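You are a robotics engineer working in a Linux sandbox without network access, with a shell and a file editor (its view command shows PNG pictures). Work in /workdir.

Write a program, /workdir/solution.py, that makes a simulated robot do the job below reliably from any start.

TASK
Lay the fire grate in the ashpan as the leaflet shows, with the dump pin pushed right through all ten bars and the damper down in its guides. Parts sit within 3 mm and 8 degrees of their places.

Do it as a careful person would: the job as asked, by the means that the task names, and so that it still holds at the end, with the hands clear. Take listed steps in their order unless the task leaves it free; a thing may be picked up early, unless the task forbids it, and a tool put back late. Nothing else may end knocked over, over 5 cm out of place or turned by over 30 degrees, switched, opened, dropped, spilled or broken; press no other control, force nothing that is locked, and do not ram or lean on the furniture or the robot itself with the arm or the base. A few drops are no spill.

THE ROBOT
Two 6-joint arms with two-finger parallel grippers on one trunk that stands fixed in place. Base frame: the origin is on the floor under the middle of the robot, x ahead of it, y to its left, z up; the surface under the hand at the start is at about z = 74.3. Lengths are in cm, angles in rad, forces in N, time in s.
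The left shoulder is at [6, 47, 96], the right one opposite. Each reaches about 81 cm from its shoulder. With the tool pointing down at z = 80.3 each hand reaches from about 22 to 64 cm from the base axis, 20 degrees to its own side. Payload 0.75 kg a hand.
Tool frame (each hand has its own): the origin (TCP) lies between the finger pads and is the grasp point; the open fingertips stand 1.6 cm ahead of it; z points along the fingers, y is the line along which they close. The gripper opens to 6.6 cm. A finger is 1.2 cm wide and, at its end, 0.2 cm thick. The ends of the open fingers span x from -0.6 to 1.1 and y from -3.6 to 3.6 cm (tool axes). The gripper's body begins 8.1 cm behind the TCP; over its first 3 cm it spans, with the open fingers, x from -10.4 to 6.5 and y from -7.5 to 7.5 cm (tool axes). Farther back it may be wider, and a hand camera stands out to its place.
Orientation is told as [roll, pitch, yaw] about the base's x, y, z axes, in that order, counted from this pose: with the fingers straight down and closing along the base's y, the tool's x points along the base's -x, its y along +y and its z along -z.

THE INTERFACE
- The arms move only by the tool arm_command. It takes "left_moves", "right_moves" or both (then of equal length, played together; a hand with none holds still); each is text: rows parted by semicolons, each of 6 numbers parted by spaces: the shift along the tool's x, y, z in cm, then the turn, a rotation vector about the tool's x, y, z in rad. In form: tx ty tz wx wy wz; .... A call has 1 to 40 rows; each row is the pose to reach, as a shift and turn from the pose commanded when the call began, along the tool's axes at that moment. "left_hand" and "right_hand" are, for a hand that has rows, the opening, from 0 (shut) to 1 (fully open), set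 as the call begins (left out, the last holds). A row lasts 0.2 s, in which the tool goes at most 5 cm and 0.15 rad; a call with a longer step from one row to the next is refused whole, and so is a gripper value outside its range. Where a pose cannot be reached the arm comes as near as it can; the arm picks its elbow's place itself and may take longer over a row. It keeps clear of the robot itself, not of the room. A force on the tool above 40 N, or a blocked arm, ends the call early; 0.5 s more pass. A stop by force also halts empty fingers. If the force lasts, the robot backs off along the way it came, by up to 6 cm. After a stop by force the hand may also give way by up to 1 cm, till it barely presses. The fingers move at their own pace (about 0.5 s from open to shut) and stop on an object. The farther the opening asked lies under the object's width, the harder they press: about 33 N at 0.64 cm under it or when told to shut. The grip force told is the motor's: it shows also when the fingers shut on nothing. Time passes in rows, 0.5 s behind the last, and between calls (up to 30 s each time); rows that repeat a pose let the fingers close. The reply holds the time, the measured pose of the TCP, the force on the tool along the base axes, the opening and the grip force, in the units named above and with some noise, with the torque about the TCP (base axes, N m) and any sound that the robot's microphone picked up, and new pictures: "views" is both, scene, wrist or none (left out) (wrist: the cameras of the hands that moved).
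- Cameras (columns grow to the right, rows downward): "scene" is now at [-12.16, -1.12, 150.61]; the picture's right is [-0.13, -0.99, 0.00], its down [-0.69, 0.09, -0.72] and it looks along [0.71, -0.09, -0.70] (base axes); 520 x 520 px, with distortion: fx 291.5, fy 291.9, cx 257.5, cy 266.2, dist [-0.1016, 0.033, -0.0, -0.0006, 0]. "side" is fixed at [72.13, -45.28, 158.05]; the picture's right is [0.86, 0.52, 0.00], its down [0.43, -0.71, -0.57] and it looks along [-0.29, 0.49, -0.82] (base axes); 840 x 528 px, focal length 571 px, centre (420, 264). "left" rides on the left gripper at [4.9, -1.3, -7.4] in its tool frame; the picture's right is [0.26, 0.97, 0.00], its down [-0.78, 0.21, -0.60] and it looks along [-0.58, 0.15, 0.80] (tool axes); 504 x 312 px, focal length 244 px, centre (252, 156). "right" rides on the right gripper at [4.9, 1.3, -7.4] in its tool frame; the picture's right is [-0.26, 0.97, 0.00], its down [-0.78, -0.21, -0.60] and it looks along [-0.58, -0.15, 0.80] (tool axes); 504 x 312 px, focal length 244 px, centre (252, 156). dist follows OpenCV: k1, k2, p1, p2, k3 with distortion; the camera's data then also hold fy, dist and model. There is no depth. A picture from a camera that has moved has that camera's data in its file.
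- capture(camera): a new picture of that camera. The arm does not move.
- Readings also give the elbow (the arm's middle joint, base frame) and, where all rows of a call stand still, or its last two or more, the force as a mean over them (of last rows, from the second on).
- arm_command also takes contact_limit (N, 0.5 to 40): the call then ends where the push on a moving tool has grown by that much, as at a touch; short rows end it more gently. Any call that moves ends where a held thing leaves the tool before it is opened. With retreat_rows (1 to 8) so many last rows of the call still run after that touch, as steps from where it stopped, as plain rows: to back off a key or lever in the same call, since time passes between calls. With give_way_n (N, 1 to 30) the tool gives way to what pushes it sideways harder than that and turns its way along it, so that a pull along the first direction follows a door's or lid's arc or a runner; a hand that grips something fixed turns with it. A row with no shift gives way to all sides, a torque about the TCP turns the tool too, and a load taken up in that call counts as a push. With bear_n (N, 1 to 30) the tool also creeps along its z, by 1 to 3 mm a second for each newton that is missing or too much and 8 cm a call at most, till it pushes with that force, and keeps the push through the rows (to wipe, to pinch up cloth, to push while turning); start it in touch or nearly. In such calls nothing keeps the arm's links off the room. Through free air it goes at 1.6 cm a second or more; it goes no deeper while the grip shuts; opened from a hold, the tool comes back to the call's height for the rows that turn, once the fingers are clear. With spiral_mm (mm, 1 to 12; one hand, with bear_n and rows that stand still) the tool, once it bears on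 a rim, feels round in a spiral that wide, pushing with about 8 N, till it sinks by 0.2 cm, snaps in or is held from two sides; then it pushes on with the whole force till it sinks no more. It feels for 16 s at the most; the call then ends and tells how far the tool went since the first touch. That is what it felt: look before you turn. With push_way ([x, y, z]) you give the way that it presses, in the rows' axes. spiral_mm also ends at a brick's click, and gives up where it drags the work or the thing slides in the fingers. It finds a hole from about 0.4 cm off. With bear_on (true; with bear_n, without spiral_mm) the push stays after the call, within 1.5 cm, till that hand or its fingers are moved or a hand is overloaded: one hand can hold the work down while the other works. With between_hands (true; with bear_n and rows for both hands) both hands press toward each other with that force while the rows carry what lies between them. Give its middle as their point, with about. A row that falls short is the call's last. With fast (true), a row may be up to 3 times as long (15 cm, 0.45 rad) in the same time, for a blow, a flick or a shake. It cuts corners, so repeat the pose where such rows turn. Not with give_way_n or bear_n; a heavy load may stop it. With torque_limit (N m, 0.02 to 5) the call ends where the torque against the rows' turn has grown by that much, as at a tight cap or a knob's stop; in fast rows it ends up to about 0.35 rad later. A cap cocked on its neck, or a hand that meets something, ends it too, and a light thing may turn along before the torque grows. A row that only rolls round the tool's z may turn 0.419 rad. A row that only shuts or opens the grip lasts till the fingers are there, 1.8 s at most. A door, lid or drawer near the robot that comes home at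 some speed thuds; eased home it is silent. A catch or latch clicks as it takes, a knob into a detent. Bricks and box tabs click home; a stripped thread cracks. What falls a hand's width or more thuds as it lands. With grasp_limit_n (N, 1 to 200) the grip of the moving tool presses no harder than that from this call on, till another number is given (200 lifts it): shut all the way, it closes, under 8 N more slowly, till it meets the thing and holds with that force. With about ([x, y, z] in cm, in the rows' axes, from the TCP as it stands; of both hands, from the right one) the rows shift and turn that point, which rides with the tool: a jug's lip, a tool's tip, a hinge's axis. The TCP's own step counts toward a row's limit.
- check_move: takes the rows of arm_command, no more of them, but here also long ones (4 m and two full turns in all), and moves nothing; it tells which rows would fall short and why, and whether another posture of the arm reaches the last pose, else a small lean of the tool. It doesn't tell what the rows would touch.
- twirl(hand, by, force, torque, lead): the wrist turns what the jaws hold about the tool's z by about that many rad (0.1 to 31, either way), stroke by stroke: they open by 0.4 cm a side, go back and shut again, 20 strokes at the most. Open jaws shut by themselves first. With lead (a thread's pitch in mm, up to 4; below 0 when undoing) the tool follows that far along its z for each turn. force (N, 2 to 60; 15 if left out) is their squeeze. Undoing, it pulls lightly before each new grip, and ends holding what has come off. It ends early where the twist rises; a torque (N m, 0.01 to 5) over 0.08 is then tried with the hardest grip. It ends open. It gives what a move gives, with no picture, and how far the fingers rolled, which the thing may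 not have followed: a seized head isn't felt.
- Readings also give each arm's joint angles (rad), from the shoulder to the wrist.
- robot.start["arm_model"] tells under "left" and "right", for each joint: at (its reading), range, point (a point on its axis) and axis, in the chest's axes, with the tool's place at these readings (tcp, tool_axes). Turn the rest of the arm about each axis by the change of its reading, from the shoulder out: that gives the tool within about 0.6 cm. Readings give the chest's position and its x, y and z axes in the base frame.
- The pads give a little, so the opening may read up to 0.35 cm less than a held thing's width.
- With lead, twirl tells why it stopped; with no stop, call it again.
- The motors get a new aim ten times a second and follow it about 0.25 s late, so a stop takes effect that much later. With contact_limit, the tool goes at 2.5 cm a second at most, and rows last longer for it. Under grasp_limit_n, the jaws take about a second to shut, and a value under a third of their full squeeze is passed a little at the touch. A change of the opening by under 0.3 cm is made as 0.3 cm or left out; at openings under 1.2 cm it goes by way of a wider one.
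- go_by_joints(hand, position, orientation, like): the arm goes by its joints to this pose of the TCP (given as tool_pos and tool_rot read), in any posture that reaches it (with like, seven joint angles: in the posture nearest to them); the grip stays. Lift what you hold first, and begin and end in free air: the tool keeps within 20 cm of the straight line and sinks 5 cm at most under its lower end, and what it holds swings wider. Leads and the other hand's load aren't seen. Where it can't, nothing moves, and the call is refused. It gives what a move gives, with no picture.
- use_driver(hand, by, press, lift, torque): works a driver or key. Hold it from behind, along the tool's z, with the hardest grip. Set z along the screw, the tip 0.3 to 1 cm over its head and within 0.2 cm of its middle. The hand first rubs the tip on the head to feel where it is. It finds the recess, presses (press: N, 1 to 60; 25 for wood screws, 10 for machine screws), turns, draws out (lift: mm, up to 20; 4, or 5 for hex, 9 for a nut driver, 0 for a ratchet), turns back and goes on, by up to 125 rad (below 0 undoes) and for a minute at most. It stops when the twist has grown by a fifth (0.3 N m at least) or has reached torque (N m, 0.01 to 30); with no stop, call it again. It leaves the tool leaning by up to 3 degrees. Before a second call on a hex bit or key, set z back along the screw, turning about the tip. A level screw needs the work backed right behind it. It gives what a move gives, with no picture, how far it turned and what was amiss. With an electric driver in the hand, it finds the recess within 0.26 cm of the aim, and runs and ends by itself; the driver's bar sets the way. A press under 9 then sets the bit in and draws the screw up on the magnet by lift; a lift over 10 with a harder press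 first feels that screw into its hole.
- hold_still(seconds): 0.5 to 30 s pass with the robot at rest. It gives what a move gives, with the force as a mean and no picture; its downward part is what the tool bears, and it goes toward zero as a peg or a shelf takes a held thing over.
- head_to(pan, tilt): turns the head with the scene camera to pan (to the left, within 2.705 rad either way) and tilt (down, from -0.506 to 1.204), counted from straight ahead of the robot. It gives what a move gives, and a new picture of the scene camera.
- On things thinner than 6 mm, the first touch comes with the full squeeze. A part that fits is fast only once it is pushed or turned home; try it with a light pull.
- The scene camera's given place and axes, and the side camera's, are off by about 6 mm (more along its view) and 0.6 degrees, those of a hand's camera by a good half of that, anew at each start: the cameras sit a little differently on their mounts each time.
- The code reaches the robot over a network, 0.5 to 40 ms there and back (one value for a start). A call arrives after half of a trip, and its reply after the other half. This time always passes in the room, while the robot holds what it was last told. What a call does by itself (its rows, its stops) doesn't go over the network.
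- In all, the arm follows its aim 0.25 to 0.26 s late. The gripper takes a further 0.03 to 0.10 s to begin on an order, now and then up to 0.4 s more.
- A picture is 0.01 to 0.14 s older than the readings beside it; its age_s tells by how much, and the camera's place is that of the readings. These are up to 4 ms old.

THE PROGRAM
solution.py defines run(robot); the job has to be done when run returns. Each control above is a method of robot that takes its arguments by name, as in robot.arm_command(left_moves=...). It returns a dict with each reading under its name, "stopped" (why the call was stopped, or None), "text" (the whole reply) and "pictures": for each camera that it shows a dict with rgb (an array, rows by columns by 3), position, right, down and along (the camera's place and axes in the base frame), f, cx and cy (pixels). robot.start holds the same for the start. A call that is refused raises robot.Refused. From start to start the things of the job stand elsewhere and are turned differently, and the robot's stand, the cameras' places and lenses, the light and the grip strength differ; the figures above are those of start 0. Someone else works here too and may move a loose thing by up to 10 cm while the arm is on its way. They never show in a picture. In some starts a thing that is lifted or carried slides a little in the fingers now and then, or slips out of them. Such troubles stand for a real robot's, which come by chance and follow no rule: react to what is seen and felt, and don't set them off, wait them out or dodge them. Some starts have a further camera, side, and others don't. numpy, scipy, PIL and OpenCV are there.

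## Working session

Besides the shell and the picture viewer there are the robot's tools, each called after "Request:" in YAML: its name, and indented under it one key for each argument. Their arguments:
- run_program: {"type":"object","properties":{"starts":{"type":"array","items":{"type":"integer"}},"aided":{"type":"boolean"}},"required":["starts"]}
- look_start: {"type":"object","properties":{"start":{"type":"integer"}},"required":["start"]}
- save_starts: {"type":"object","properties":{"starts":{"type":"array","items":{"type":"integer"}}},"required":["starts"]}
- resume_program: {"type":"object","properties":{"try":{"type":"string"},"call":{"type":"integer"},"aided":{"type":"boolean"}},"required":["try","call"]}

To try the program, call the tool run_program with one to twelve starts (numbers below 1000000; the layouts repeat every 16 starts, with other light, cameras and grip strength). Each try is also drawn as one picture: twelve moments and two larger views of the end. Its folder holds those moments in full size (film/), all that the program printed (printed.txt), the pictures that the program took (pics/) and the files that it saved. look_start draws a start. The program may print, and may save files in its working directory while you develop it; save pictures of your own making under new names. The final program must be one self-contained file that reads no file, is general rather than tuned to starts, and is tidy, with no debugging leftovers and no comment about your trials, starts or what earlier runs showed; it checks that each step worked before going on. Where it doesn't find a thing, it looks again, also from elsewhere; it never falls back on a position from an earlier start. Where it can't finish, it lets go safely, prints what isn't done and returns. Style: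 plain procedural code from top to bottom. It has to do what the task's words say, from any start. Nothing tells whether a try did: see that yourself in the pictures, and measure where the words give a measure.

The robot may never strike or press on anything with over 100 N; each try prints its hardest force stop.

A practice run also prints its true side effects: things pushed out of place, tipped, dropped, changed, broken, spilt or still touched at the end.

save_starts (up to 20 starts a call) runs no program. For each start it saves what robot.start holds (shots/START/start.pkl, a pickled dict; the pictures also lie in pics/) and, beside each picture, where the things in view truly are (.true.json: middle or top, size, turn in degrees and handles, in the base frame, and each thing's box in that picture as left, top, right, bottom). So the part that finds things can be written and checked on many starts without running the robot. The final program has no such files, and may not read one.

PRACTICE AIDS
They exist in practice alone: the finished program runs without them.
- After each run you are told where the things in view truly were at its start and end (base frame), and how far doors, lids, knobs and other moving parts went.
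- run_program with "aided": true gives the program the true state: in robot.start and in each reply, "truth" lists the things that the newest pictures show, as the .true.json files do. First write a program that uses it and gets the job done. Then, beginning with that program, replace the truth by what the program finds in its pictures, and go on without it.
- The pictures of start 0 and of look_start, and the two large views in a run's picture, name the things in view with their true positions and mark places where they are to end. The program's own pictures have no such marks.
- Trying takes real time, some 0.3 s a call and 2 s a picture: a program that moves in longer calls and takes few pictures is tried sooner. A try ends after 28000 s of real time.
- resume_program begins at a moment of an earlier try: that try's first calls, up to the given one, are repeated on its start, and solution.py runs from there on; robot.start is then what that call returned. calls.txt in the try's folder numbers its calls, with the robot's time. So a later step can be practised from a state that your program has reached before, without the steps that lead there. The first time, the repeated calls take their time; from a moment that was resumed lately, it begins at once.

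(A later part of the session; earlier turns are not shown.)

```bash
cd /workdir; python3 - <<'E'
import pickle
L=pickle.load(open('runs/003_start13/log.pkl','rb'))
base=set(L[0]['r'].keys())
for i,l in enumerate(L):
    r=l['r']
    ex={k:v for k,v in r.items() if k not in base}
    if ex: print(i,l.get('p'),ex)
print(L[2]['r']['text'])
print(L[14]['r']['text'])
print(L[30]['r']['text'])
print(L[2]['r']['truth'][:2])
E
```

```text
1 [ 45 -15  95] {"right joints allow a turn about the tool's z of": [2.269, -3.665]}
2 [45  0 98] {'right hand out of reach, approached as far as the arm can': 'row 4 (row 4: the arm is stretched; short by 0.8 cm and 0.0 rad)', "right joints allow a turn about the tool's z of": [2.094, -3.84]}
3 [38  0 88] {"right joints allow a turn about the tool's z of": [2.094, -3.84]}
4 [32  0 84] {"right joints allow a turn about the tool's z of": [1.92, -4.014]}
5 [32 -6 82] {"right joints allow a turn about the tool's z of": [2.094, -4.014]}
6 [32  6 84] {"right joints allow a turn about the tool's z of": [1.92, -4.014]}
7 [38  0 92] {"right joints allow a turn about the tool's z of": [2.094, -3.84]}
8 [45  0 88] {"right joints allow a turn about the tool's z of": [2.094, -3.84]}
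9 [46 -8 87] {"right joints allow a turn about the tool's z of": [2.269, -3.665]}
10 [ 46 -18  84] {"right joints allow a turn about the tool's z of": [2.443, -3.491]}
11 [ 56 -13  84] {"right joints allow a turn about the tool's z of": [2.443, -3.491]}
12 [ 56 -20  83] {"right joints allow a turn about the tool's z of": [2.618, -3.316]}
13 [ 50 -20  95] {"right joints allow a turn about the tool's z of": [2.618, -3.491]}
14 [ 62  -5 100] {'right hand out of reach, approached as far as the arm can': 'row 7 (row 7: the arm is stretched; short by 3.1 cm and 0.07 rad)', "right joints allow a turn about the tool's z of": [2.443, -3.665]}
15 [ 60 -12 100] {"right joints allow a turn about the tool's z of": [2.443, -3.665]}
16 [ 46 -20  92] {"right joints allow a turn about the tool's z of": [3.316, -2.618]}
17 [ 46 -13  86] {"right joints allow a turn about the tool's z of": [4.014, -1.92]}
18 [ 46 -26  83] {"right joints allow a turn about the tool's z of": [4.189, -1.745]}
19 [ 46 -13  90] {"right joints allow a turn about the tool's z of": [4.014, -1.92]}
20 [46  4 87] {"right joints allow a turn about the tool's z of": [3.665, -2.269]}
21 [38  0 87] {"right joints allow a turn about the tool's z of": [3.665, -2.269]}
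22 [ 36 -10  86] {"right joints allow a turn about the tool's z of": [3.491, -2.618]}
23 [ 30 -15  84] {"right joints allow a turn about the tool's z of": [2.269, -3.84]}
24 [ 30 -30 105] {"right joints allow a turn about the tool's z of": [2.618, -3.316]}
30 [46 -3 87] {'left hand out of reach, approached as far as the arm can': 'row 4 (row 4: the arm is stretched; short by 0.4 cm and 0.0 rad)'}
32 None {'taken': ''}
33 [ 30 -30 105] {"right joints allow a turn about the tool's z of": [2.618, -3.316]}
34 [ 30 -30 105] {"right joints allow a turn about the tool's z of": [2.618, -3.316]}
t: 6.1
left_tool_pos: [35.09, 31.98, 104.58]
left_tool_rot: [0.0, 0.018, 0.003]
left_wrist_force: [11.5, -7.0, 3.8]
left_ft_torque: [0.17, 0.11, 0.03]
left_opening: 6.6
left_finger_force: 0.2
left_joint angles: [0.471, -0.094, 0.0, 1.726, 0.009, 1.525, 0.473]
left_elbow: [8.79, 45.61, 126.39]
right_tool_pos: [45.15, -5.81, 97.08]
right_tool_rot: [0.005, 0.0, -0.002]
right_wrist_force: [-9.4, -11.7, -2.3]
right_ft_torque: [0.27, -0.28, 0.03]
right_opening: 6.6
right_finger_force: 0.1
right_joint angles: [0.81, 0.981, 0.0, 0.272, 0.003, 1.885, 0.812]
right_elbow: [25.51, -26.51, 107.71]
right hand out of reach, approached as far as the arm can: row 4 (row 4: the arm is stretched; short by 0.8 cm and 0.0 rad)
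right joints allow a turn about the tool's z of: [2.094, -3.84]
chest position: [-0.02, 0.0, 95.99]
chest axes: [[1.0, 0.0, 0.0], [0.0, 1.0, 0.0], [0.0, 0.0, 1.0]]
head pan, tilt: [-0.094, 0.846]
t: 26.7
left_tool_pos: [35.0, 32.01, 104.71]
left_tool_rot: [-0.004, 0.015, 0.003]
left_wrist_force: [4.5, -2.5, -0.2]
left_ft_torque: [0.03, 0.01, 0.02]
left_opening: 6.6
left_finger_force: 0.0
left_joint angles: [0.471, -0.099, 0.0, 1.73, 0.01, 1.524, 0.473]
left_elbow: [8.61, 45.73, 126.42]
right_tool_pos: [60.04, -13.18, 98.12]
right_tool_rot: [0.006, -0.422, 0.0]
right_wrist_force: [-19.3, -14.5, -4.9]
right_ft_torque: [0.18, -0.04, 0.09]
right_opening: 6.6
right_finger_force: 0.0
right_joint angles: [0.634, 0.962, 0.0, 0.339, -0.239, 1.494, 0.607]
right_elbow: [28.61, -30.4, 108.29]
right hand out of reach, approached as far as the arm can: row 7 (row 7: the arm is stretched; short by 3.1 cm and 0.07 rad)
right joints allow a turn about the tool's z of: [2.443, -3.665]
chest position: [-0.02, 0.0, 95.99]
chest axes: [[1.0, 0.0, 0.0], [0.0, 1.0, 0.0], [0.0, 0.0, 1.0]]
head pan, tilt: [-0.094, 0.846]
t: 61.4
left_tool_pos: [45.97, 3.15, 86.92]
left_tool_rot: [-0.011, 0.0, -1.571]
left_wrist_force: [-14.1, 14.9, -0.5]
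left_ft_torque: [-0.15, -0.06, -0.07]
left_opening: 6.6
left_finger_force: 0.1
left_joint angles: [0.829, 1.134, 0.0, 0.316, 0.007, 1.698, -0.742]
left_elbow: [26.11, 25.09, 103.3]
left hand out of reach, approached as far as the arm can: row 4 (row 4: the arm is stretched; short by 0.4 cm and 0.0 rad)
right_tool_pos: [28.42, -38.23, 104.98]
right_tool_rot: [0.011, 0.084, -0.003]
right_wrist_force: [3.8, 1.9, -3.3]
right_ft_torque: [0.12, -0.2, -0.08]
right_opening: 6.6
right_finger_force: 0.0
right_joint angles: [0.34, -0.34, 0.0, 1.958, 0.038, 1.6, 0.344]
right_elbow: [1.79, -48.49, 126.31]
left joints allow a turn about the tool's z of: [2.269, -3.665]
chest position: [-0.02, 0.0, 95.99]
chest axes: [[1.0, 0.0, 0.0], [0.0, 1.0, 0.0], [0.0, 0.0, 1.0]]
head pan, tilt: [-0.094, 0.846]
[{'name': 'notched bearer', 'centre': [58.5, 13.5, 77.4], 'size': [19.0, 0.6, 3.8], 'yaw': -90.0, 'tilt': 0, 'foot_top_z': [75.5, 79.3]}, {'name': 'notched bearer', 'centre': [58.5, -13.5, 77.4], 'size': [19.0, 0.6, 3.8], 'yaw': -90.0, 'tilt': 0, 'foot_top_z': [75.5, 79.3]}]
```

View /workdir/runs/003_start13/film.png

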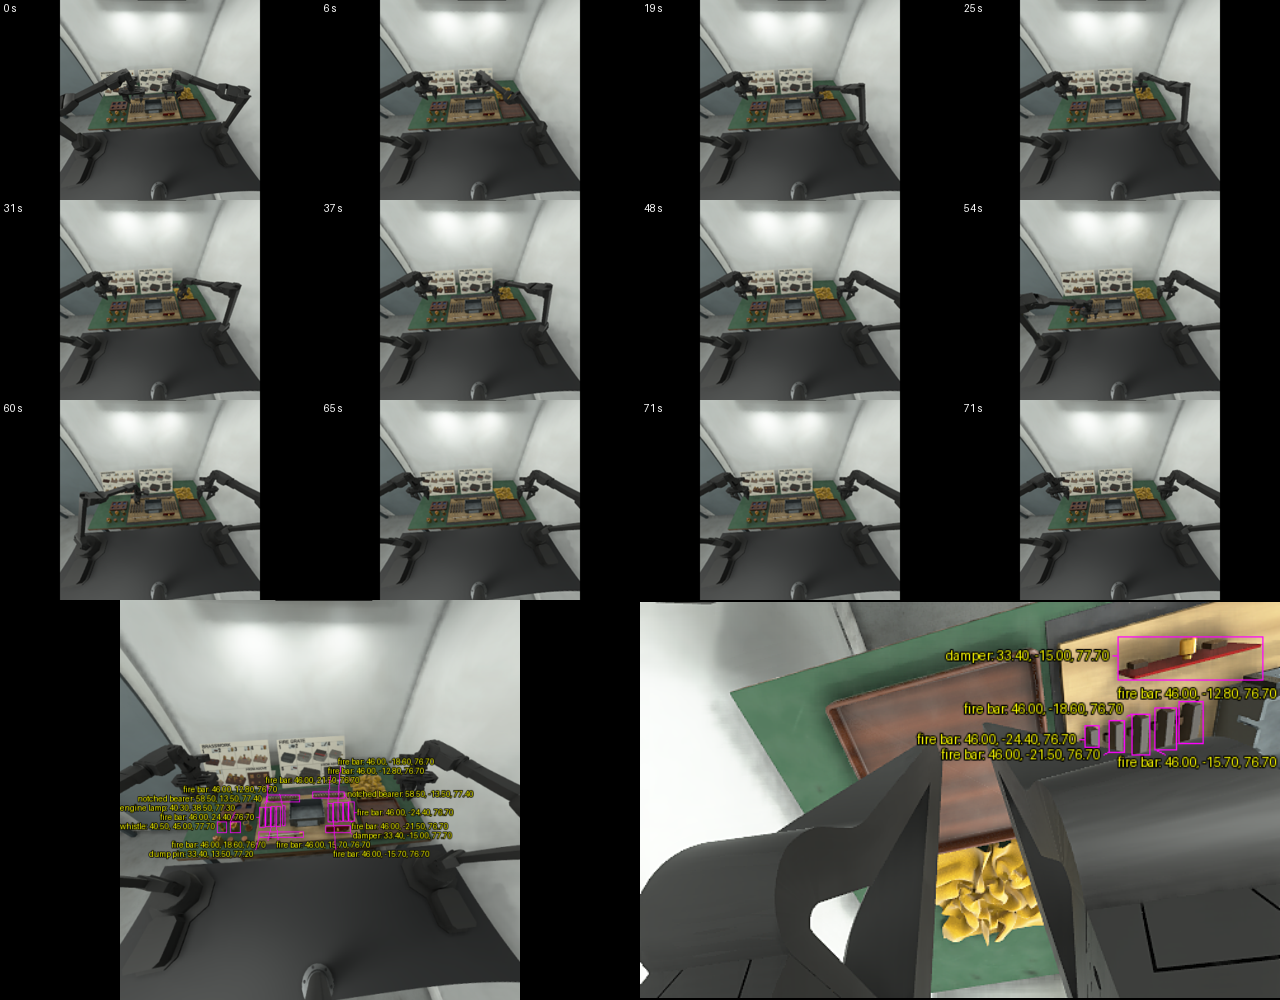

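```bash
cd /workdir; cat > mont.py <<'E'
import sys,cv2,numpy as np,glob,os
# mont.py out scale cols dir ids... ; wrist pictures are shown turned upright
out,s,cols,d=sys.argv[1],float(sys.argv[2]),int(sys.argv[3]),sys.argv[4]
T=[]
for i in sys.argv[5:]:
    f=i if os.path.exists(i) else sorted(glob.glob(f'{d}/pics/{int(i):03d}_*.png'))[0]
    im=cv2.imread(f)
    if im.shape[:2]==(312,504): im=im[::-1,::-1]
    else: im=cv2.resize(im,(504,312))
    im=cv2.resize(im,None,fx=s,fy=s,interpolation=cv2.INTER_CUBIC)
    cv2.putText(im,os.path.basename(f)[:-4],(5,20),0,0.6,(0,255,255),2); T.append(im)
while len(T)%cols: T.append(T[0]*0)
cv2.imwrite(out,np.vstack([np.hstack(T[i:i+cols]) for i in range(0,len(T),cols)]))
E
python3 mont.py tmp/a.png 1.6 2 runs/003_start13 5 6 7 8 11 12;  python3 mont.py tmp/b.png 1.6 2 runs/003_start13 13 15 16 23 24 27;  python3 mont.py tmp/c.png 1.6 2 runs/003_start13 28 35 36 38 39 41
```

```text
(no output)
```

View /workdir/tmp/a.png

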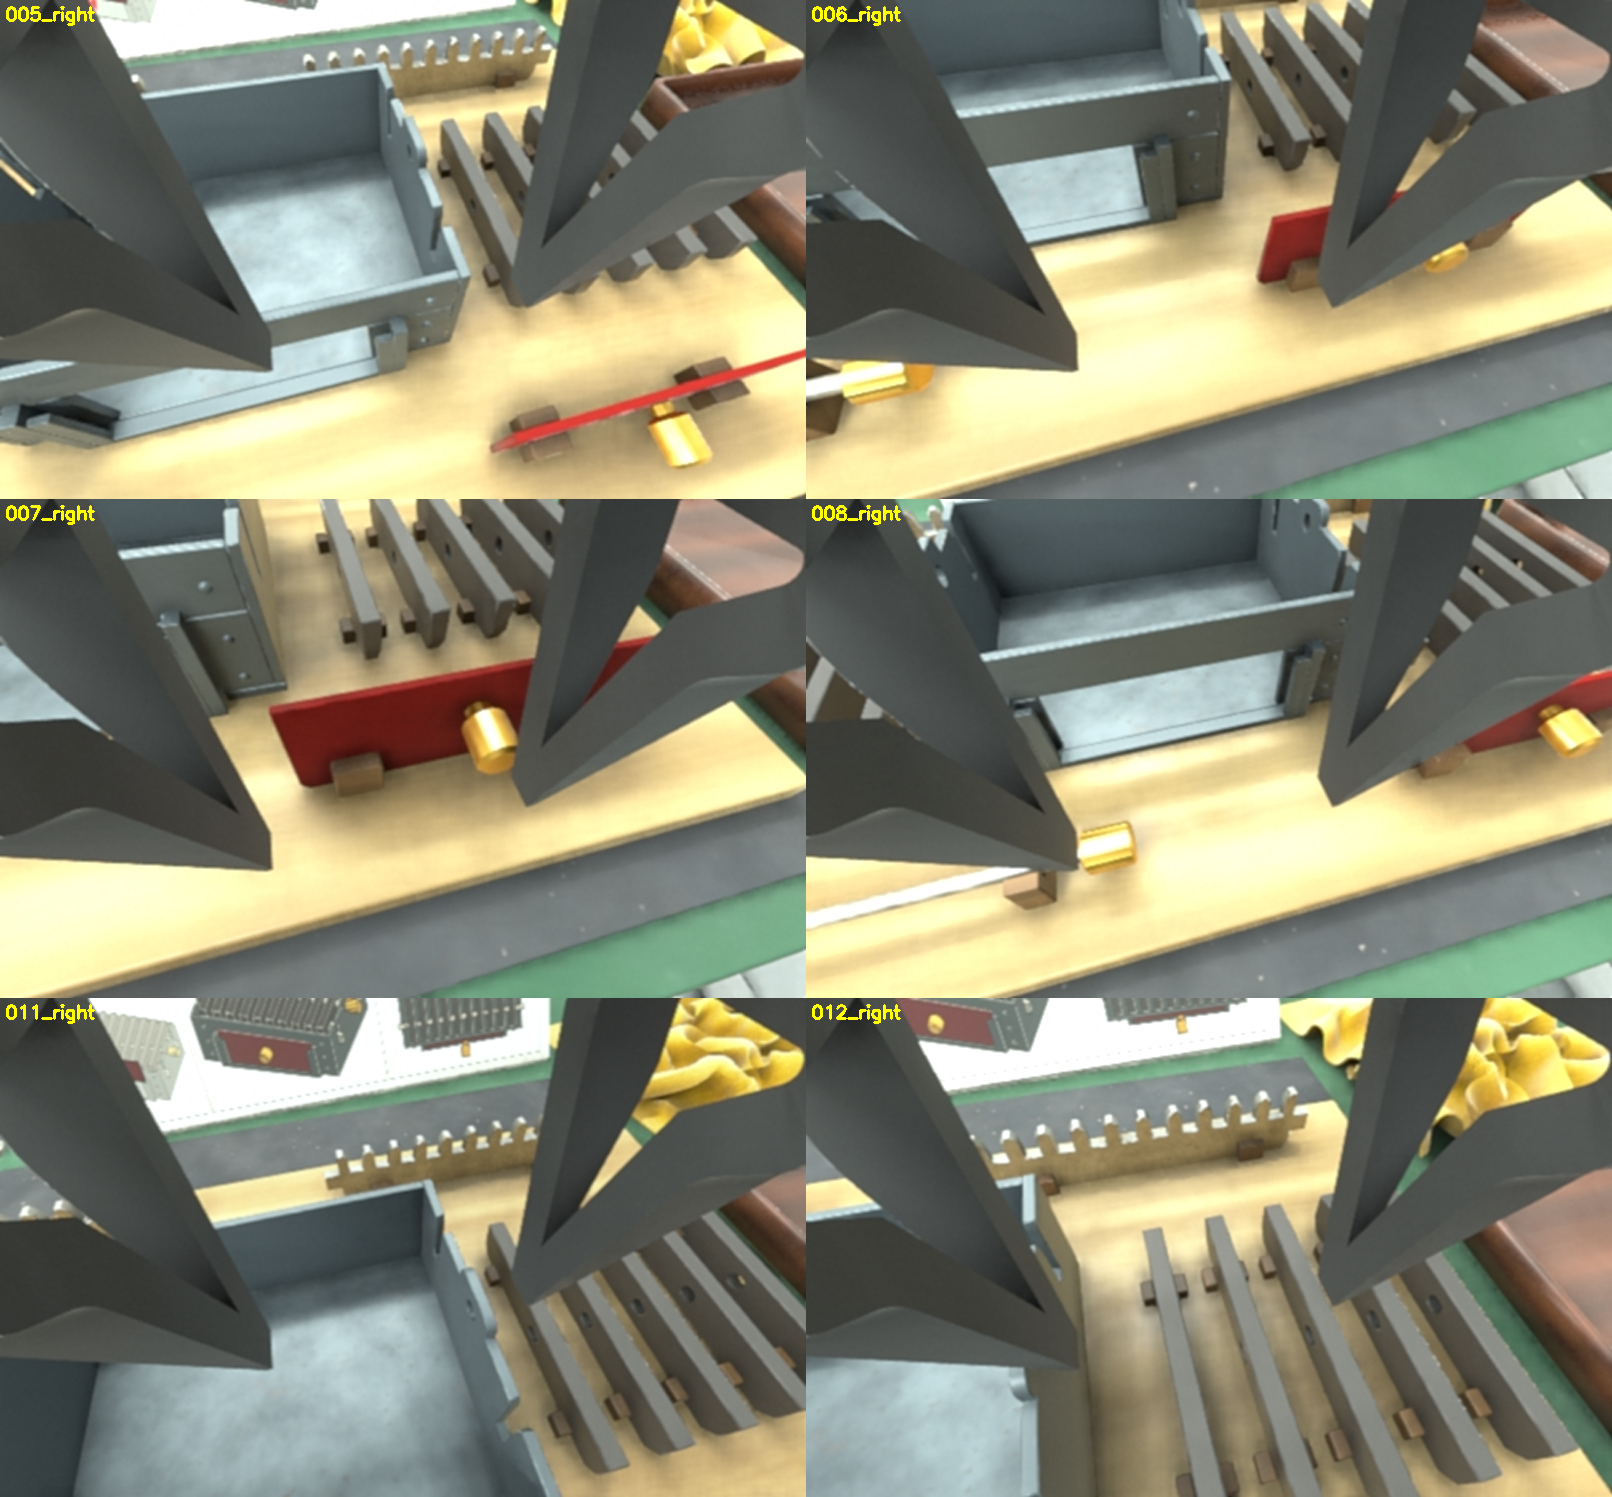

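View /workdir/tmp/b.png

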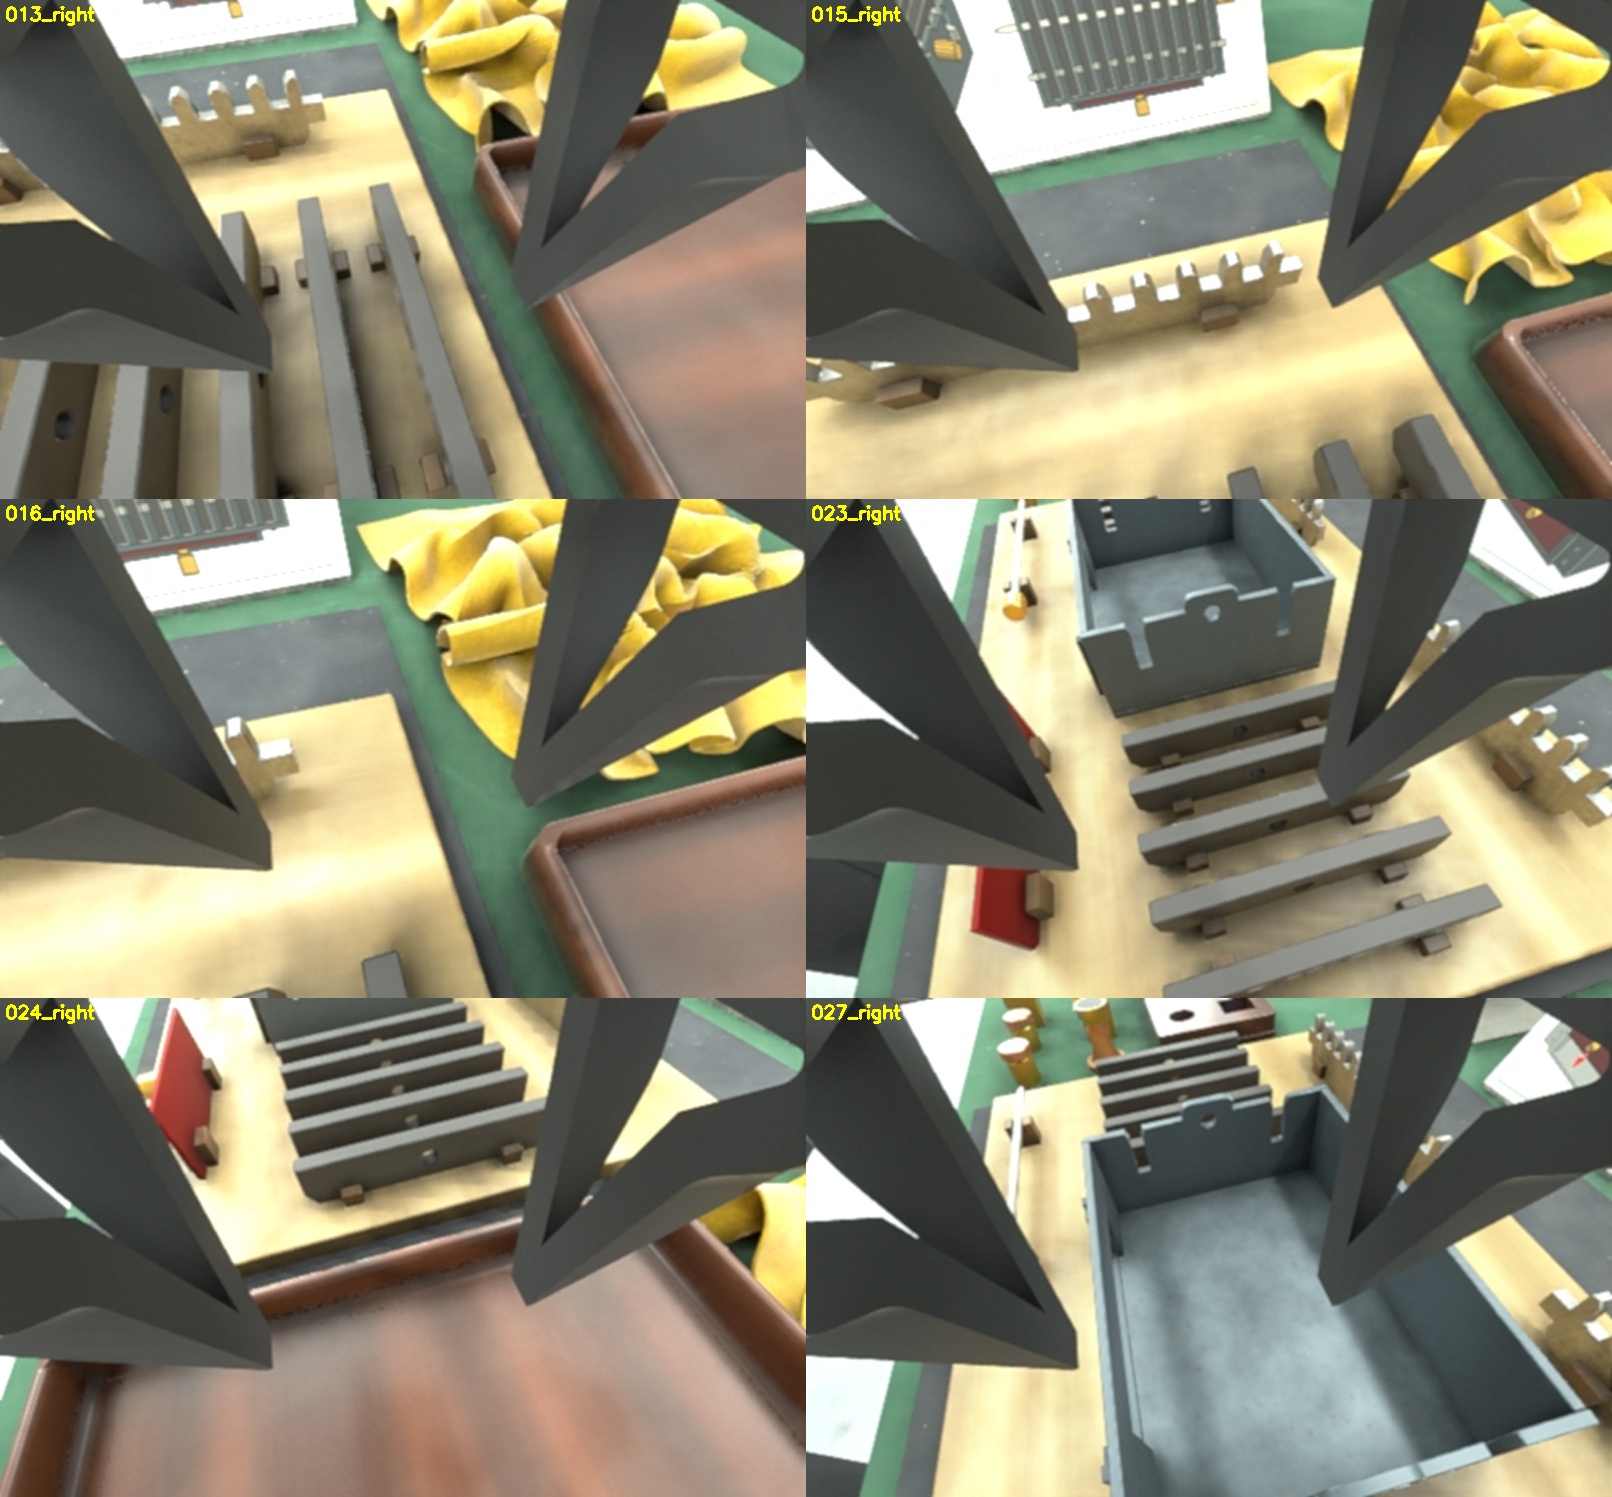

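View /workdir/tmp/c.png

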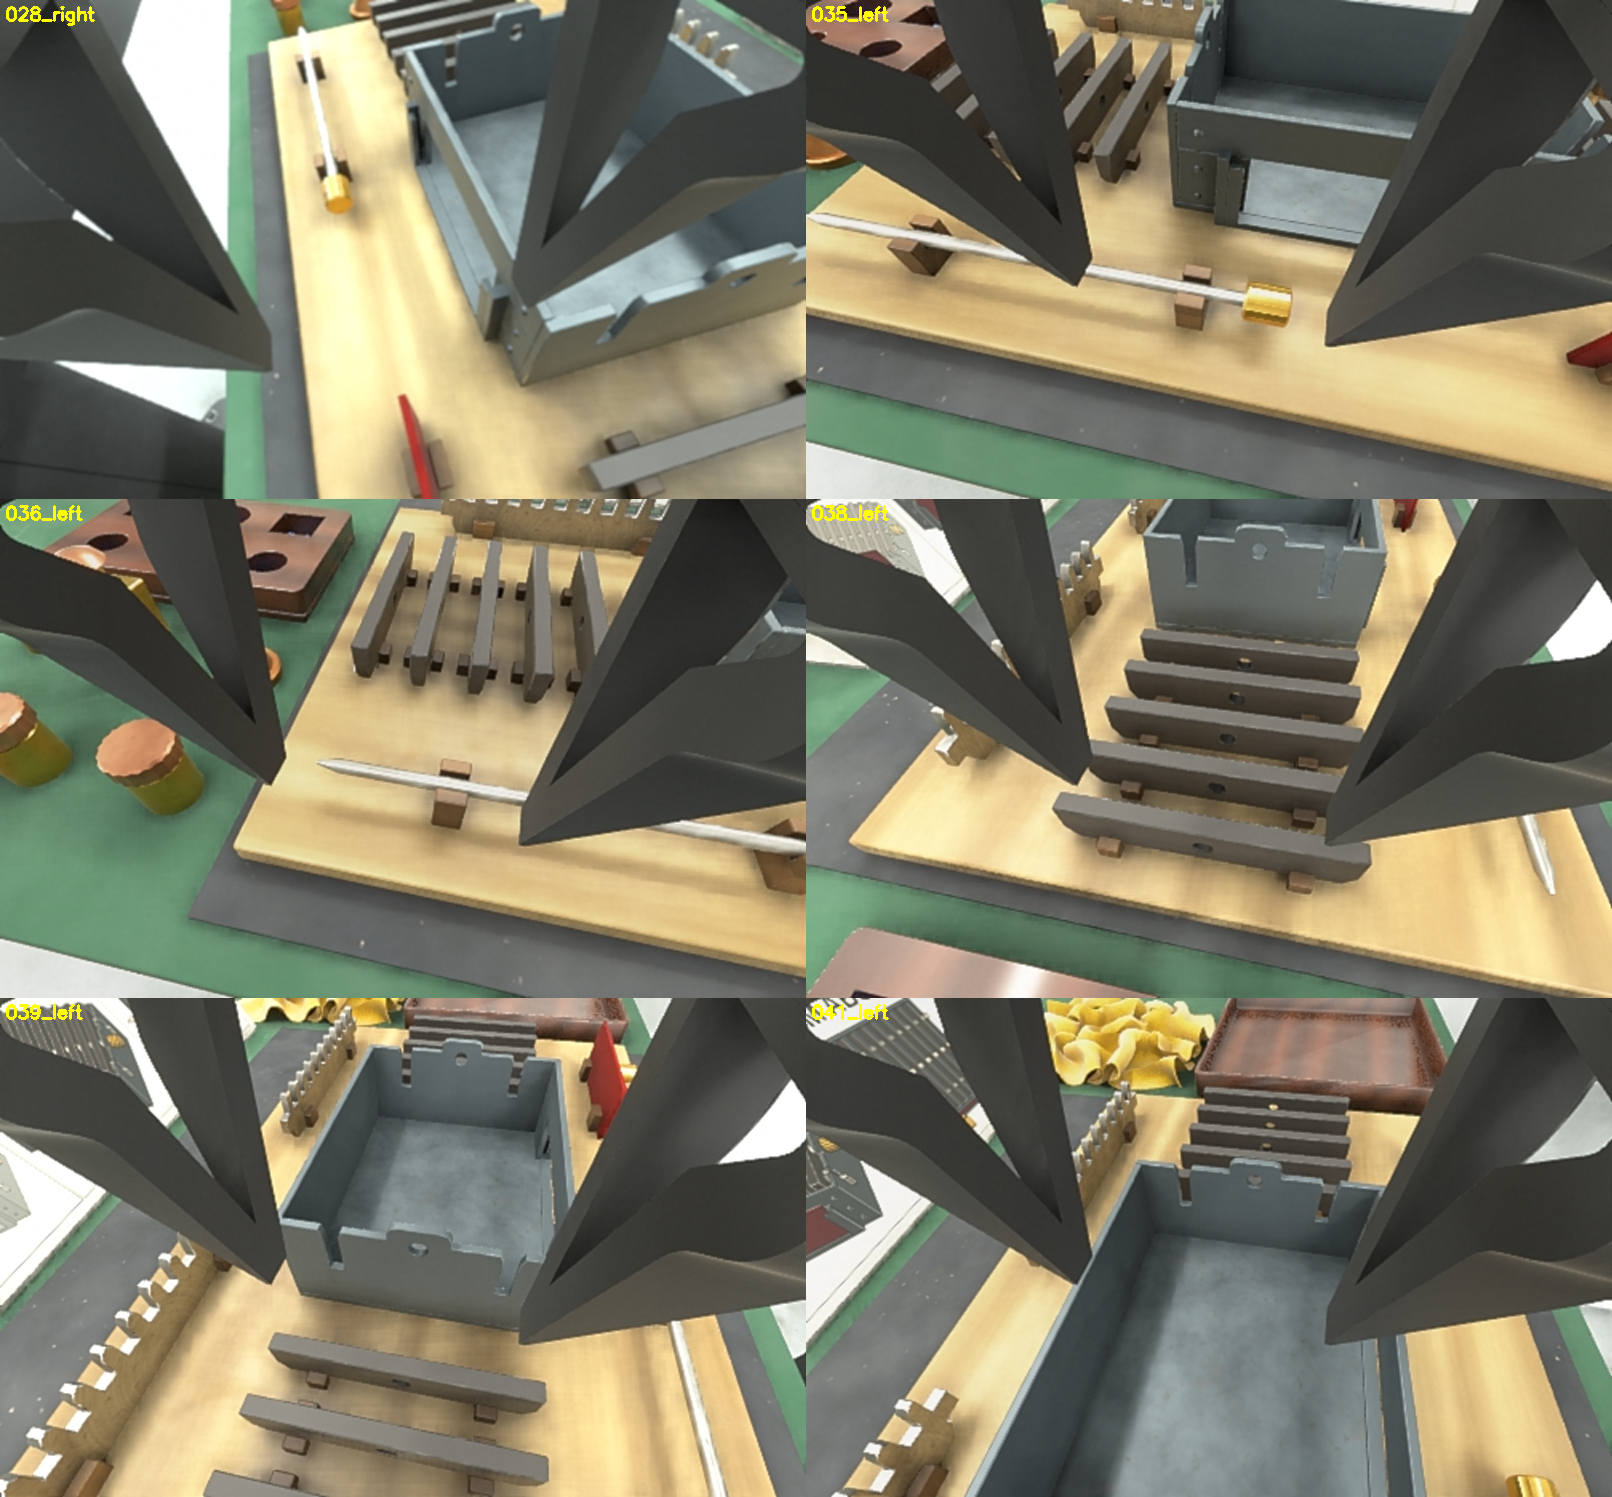

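```bash
cd /workdir; cat > kin.py <<'E'
import numpy as np
from scipy.spatial.transform import Rotation as Rot
R0=np.diag([-1.,1,-1])
def rpy(r): return Rot.from_euler('xyz',r).as_matrix()@R0
def rv(w): return Rot.from_rotvec(w).as_matrix()
def lg(R): return Rot.from_matrix(R).as_rotvec()
SG={'left':-1.,'right':1.}
L1=np.hypot(30,6); OFF=np.arctan2(6,30); L2=30.; L3=20.
def fk(h,q,jac=False):
    s=SG[h]; S=np.array([6,-47*s,96.])
    A=rv([0,0,s*q[0]]); B=A@rv([0,q[1],0]); E=S+B@[6,0,30.]
    C=B@rv([0,q[2],0]); W=E+C@[0,0,L2]
    D=C@rv([0,0,s*q[3]]); F=D@rv([0,q[4],0]); G=F@rv([0,0,s*q[5]])
    p=W+G[:,2]*L3
    if not jac: return p,G
    ax=np.array([s*A[:,2],A[:,1],A[:,1],s*C[:,2],D[:,1],s*G[:,2]]); pt=np.array([S,S,E,W,W,W])
    return p,G,np.vstack([np.cross(ax,p-pt).T,ax.T]),(S,E,W)
def ik(h,p,R):
    s=SG[h]; d=p-R[:,2]*L3-np.array([6,-47*s,96.]); r=np.linalg.norm(d)
    a=np.arctan2(d[1],d[0]); c=(r*r-L1*L1-L2*L2)/(2*L1*L2)
    b=np.arccos(np.clip(c,-1,1))
    up=np.arctan2(np.hypot(d[0],d[1]),d[2])-np.arctan2(L2*np.sin(b),L1+L2*np.cos(b))
    q1,q2=up-OFF,b+OFF
    M=(rv([0,0,a])@rv([0,q1+q2,0])).T@R
    return np.array([s*a,q1,q2,s*np.arctan2(M[1,2],M[0,2]),np.arccos(np.clip(M[2,2],-1,1)),s*np.arctan2(M[2,1],-M[2,0])]),r
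def q6(r,h): return np.array(r[h+'_joint angles'])[[0,1,3,4,5,6]]
def pose(r,h): return np.array(r[h+'_tool_pos']),rpy(r[h+'_tool_rot'])
E
python3 - <<'E'
import pickle
from kin import *
np.set_printoptions(precision=3,suppress=True,linewidth=200)
L=pickle.load(open('runs/003_start13/log.pkl','rb'))
for l in L[::5]:
    r=l['r']
    if 'h' not in l: continue
    h=l['h']; p,R=fk(h,q6(r,h)); p2,R2=pose(r,h)
    print(h,p-p2,lg(R@R2.T),ik(h,p2,R2)[0]-q6(r,h))
E
cat > prog2.py <<'E'
import pickle
LOG=[]
def run(robot):
    cmd={h:list(pose(robot.start,h)) for h in('left','right')}
    LOG.append(dict(r=robot.start))
    def move(h,p,R,views='none',hold=0,tag='',**kw):
        p=np.array(p,float)
        if ik(h,p,R)[1]>60.0:
            print('skip',h,p); return
        p0,Rc=cmd[h]; d=Rc.T@(p-p0); w=lg(Rc.T@R)
        n=max(1,int(np.ceil(max(np.linalg.norm(d)/3,np.linalg.norm(w)/0.12))))
        if max(ik(h,p0+(p-p0)*t,Rc@rv(w*t))[1] for t in np.linspace(0,1,10))>60.3:
            print('skip path',h,p); return
        rows=[np.r_[d,w]*(i+1)/n for i in range(n)]+[np.r_[d,w]]*hold
        r=robot.arm_command(**{h+'_moves':';'.join(' '.join('%.5f'%v for v in x) for x in rows)},views=views,**kw)
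        cmd[h]=[p,R]
        LOG.append(dict(h=h,p=p,R=R,r=r,tag=tag))
        print(len(LOG)-1,h,'cmd',np.round(p,2),'got',r[h+'_tool_pos'],r[h+'_tool_rot'],r['stopped'],[k for k in r if 'reach' in k])
        return r
    def Rt(yaw,pitch=0,roll=0): return rv([0,0,yaw])@rpy([roll,-pitch,0])
    move('left',[28,36,102],Rt(0))
    V=[([40,-15,98],(0,0.1)),([38,-5,92],(0,0.3)),([37,0,86],(0,0.4)),([36,-5,81],(0,0.5)),([37,-5,85],(0,0.1)),([43,-6,87],(0,0.0)),([42,-7,86],(0.5,-0.2)),([34,-14,83],(0,0.5)),([30,-16,79],(0,0.7)),([32,-12,79.5],(0,0.7)),([32,-15,85],(0,0.5)),
       ([39,-18,83],(0,0.4)),([39,-21,81.5],(0,0.6)),([45,-18,86],(0,0.4)),([56,-13,84],(0,0.6)),([56,-8,82],(0,0.8)),([56,-20,81],(0,0.8)),([57,-21,83],(0,0.3)),([55,-18,90],(0,0.5)),([64,-14,92],(0,0.9)),([63,-8,92],(0,1.0)),([50,-20,90],(0.7,0.3)),
       ([58,-24,84],(1.2,0.3)),([46,-27,82],(1.57,0.3)),([46,-25.5,80.5],(1.57,0.5)),([46,-15,86],(1.57,0.4)),([46,-11.5,83],(1.57,0.5)),([43,-11.5,83],(1.57,0.5)),([50,-11.5,83],(1.57,0.5)),([46,-8,87],(1.57,0.3)),([46,4,86],(1.57,0.6)),([39,3,86],(1.57,0.3)),([38,-5,86],(1.57,0.0)),([36,-8,84],(1.2,0.2)),([33,0,84],(1.57,0.3)),([30,-20,95],(0.7,0.0)),([28,-36,102],(0,0))]
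    for p,e in V: move('right',p,Rt(*e),'wrist')
    for p,e in V: move('left',[p[0],-p[1],p[2]],Rt(-e[0],e[1]),'wrist')
    for h,s in (('right',1),('left',-1)):
        move(h,[40,-30*s,106],Rt(0,0.6))
        for o in (1,0.8,0.6,0.45,0.3,0.2,0.1,0): move(h,[40,-30*s,106],Rt(0,0.6),'wrist',hold=4,tag='open',**{h+'_hand':o})
        move(h,[28,-36*s,102],Rt(0),**{h+'_hand':1})
    rng=np.random.default_rng(0)
    p=np.array([44,-6,88.]); R=Rt(0,0.5)
    move('right',p,R,'wrist')
    for ax in range(3):
        for st in [0.1]*6+[-0.1]*12:
            p=p+np.eye(3)[ax]*st; move('right',p,R,'wrist' if ax==1 else 'none',tag='step')
        p=p+np.eye(3)[ax]*0.6; move('right',p,R)
    for t in (0.5,0.5,1,2,4,8,16,30):
        r=robot.hold_still(seconds=t); LOG.append(dict(h='right',p=p,R=R,r=r,tag='hold'))
    for i in range(40):
        move('right',p+rng.uniform(-1,1,3)*(1 if i<20 else 0.3),rv(rng.uniform(-1,1,3)*(0.06 if i<20 else 0.02))@R,'wrist' if i<20 else 'none',tag='rand')
    pickle.dump(LOG,open('log.pkl','wb'))
E
cat kin.py prog2.py > solution.py
```

```text
left [ 0.027 -0.063  0.025] [-0.001 -0.001 -0.002] [-0.001 -0.001  0.002 -0.001  0.001  0.001]
right [-0.022  0.023 -0.045] [-0.001  0.     0.003] [-0.001 -0.001  0.001  0.     0.     0.002]
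right [ 0.016  0.009 -0.072] [-0.002  0.     0.   ] [-0.001 -0.003  0.002  0.002 -0.    -0.001]
right [ 0.033  0.015 -0.008] [-0.     0.     0.001] [ 0.    -0.002  0.003 -0.    -0.001  0.001]
right [ 0.017  0.014 -0.022] [-0.001 -0.002  0.002] [-0.001 -0.001  0.001  0.002  0.     0.002]
left [-0.003 -0.066 -0.063] [-0.     0.001 -0.001] [-0.001 -0.002  0.001 -0.001  0.001  0.   ]
left [ 0.042 -0.018 -0.05 ] [ 0.    -0.002 -0.001] [-0.    -0.004  0.007  0.001 -0.001  0.001]
```

Request:
run_program:
  starts: [13]

```text
start 13: the program ran to its end; ended at 275 s after 201 calls; force stops 0; side effects: none; picture: runs/004_start13/film.png
truly, at the start (base frame, cm): notched bearer middle [58.5, 13.5, 77.4], turned -90.0 degrees; notched bearer middle [58.5, -13.5, 77.4], turned -90.0 degrees; fire bar middle [46.0, 12.8, 76.7], turned -90.0 degrees; fire bar middle [46.0, 15.7, 76.7], turned -90.0 degrees; fire bar middle [46.0, 18.6, 76.7], turned -90.0 degrees; fire bar middle [46.0, 21.5, 76.7], turned -90.0 degrees; fire bar middle [46.0, 24.4, 76.7], turned -90.0 degrees; fire bar middle [46.0, -12.8, 76.7], turned -90.0 degrees; fire bar middle [46.0, -15.7, 76.7], turned -90.0 degrees; fire bar middle [46.0, -18.6, 76.7], turned -90.0 degrees; fire bar middle [46.0, -21.5, 76.7], turned -90.0 degrees; fire bar middle [46.0, -24.4, 76.7], turned -90.0 degrees; damper middle [33.4, -15.0, 77.7], turned -90.0 degrees; dump pin middle [33.4, 13.5, 77.2], turned 0.0 degrees; ashpan middle [45.6, 0.0, 79.0], turned -90.0 degrees; grate kit board middle [46.0, 0.0, 75.9], turned -90.0 degrees
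truly, at the end (base frame, cm): notched bearer middle [58.5, 13.5, 77.4], turned -90.0 degrees; notched bearer middle [58.5, -13.5, 77.4], turned -90.0 degrees; fire bar middle [46.0, 12.8, 76.7], turned -90.0 degrees; fire bar middle [46.0, 15.7, 76.7], turned -90.0 degrees; fire bar middle [46.0, 18.6, 76.7], turned -90.0 degrees; fire bar middle [46.0, 21.5, 76.7], turned -90.0 degrees; fire bar middle [46.0, 24.4, 76.7], turned -90.0 degrees; fire bar middle [46.0, -12.8, 76.7], turned -90.0 degrees; fire bar middle [46.0, -15.7, 76.7], turned -90.0 degrees; fire bar middle [46.0, -18.6, 76.7], turned -90.0 degrees; fire bar middle [46.0, -21.5, 76.7], turned -90.0 degrees; fire bar middle [46.0, -24.4, 76.7], turned -90.0 degrees; damper middle [33.4, -15.0, 77.6], turned -90.0 degrees; dump pin middle [33.4, 13.5, 77.2], turned 0.0 degrees; ashpan middle [45.4, -1.0, 79.0], turned -92.0 degrees; grate kit board middle [46.0, 0.0, 75.9], turned -90.0 degrees
 -0.485, 0.061] None []
175 right cmd [44.9  -6.08 88.52] got [44.68, -5.91, 87.71] [-0.011, -0.485, 0.04] None []
176 right cmd [43.83 -5.53 88.42] got [43.73, -5.68, 86.78] [0.035, -0.522, 0.0] None []
177 right cmd [44.85 -5.06 87.03] got [44.63, -5.13, 87.26] [0.056, -0.452, 0.031] None []
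178 right cmd [43.3  -5.05 88.78] got [43.33, -4.96, 87.26] [0.032, -0.485, -0.045] None []
179 right cmd [44.6  -5.15 87.53] got [44.35, -5.22, 87.42] [0.002, -0.501, 0.046] None []
180 right cmd [43.08 -5.54 88.23] got [43.19, -5.58, 88.42] [-0.06, -0.475, -0.025] None []
181 right cmd [44.52 -5.97 88.86] got [44.36, -5.98, 89.05] [-0.056, -0.466, -0.026] None []
182 right cmd [43.91 -6.04 88.28] got [43.97, -6.22, 86.64] [-0.024, -0.489, -0.011] None []
183 right cmd [44.23 -6.16 87.77] got [44.01, -6.33, 86.64] [-0.03, -0.485, 0.014] None []
184 right cmd [44.19 -5.96 87.87] got [43.94, -6.23, 86.61] [-0.026, -0.475, 0.019] None []
185 right cmd [44.28 -6.08 88.03] got [43.94, -6.27, 86.68] [-0.021, -0.47, 0.004] None []
186 right cmd [43.94 -5.75 87.73] got [43.96, -5.96, 86.48] [-0.009, -0.489, 0.012] None []
187 right cmd [43.71 -6.08 87.75] got [43.72, -6.32, 86.11] [-0.016, -0.487, 0.014] None []
188 right cmd [44.27 -6.22 88.22] got [43.93, -6.48, 86.89] [-0.037, -0.487, 0.016] None []
189 right cmd [43.99 -5.71 88.17] got [43.89, -6.12, 87.07] [-0.03, -0.492, 0.019] None []
190 right cmd [44.23 -5.99 87.91] got [44.11, -5.98, 87.0] [0.002, -0.497, -0.012] None []
191 right cmd [44.23 -5.81 88.1 ] got [43.89, -5.99, 86.78] [0.0, -0.468, 0.009] None []
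192 right cmd [44.22 -6.15 87.78] got [44.12, -6.24, 86.95] [-0.002, -0.48, -0.014] None []
193 right cmd [43.94 -5.75 88.04] got [43.91, -5.91, 87.08] [-0.009, -0.496, 0.003] None []
194 right cmd [44.01 -6.25 88.29] got [43.82, -6.29, 86.68] [-0.017, -0.496, 0.012] None []
195 right cmd [44.29 -5.95 87.89] got [44.12, -6.03, 87.96] [-0.016, -0.494, -0.005] None []
196 right cmd [44.05 -5.94 88.28] got [44.08, -5.99, 87.86] [-0.023, -0.494, 0.009] None []
197 right cmd [43.81 -6.07 87.74] got [43.78, -6.28, 86.73] [-0.012, -0.498, -0.002] None []
198 right cmd [44.22 -6.02 88.25] got [43.88, -6.17, 87.29] [-0.005, -0.471, -0.007] None []
199 right cmd [43.74 -6.26 88.22] got [43.71, -6.35, 86.97] [-0.014, -0.482, -0.012] None []
200 right cmd [44.1  -6.11 88.13] got [43.87, -6.29, 86.99] [-0.02, -0.487, 0.014] None []
201 right cmd [43.76 -5.95 87.82] got [43.91, -6.04, 86.99] [-0.006, -0.489, 0.012] None []
```

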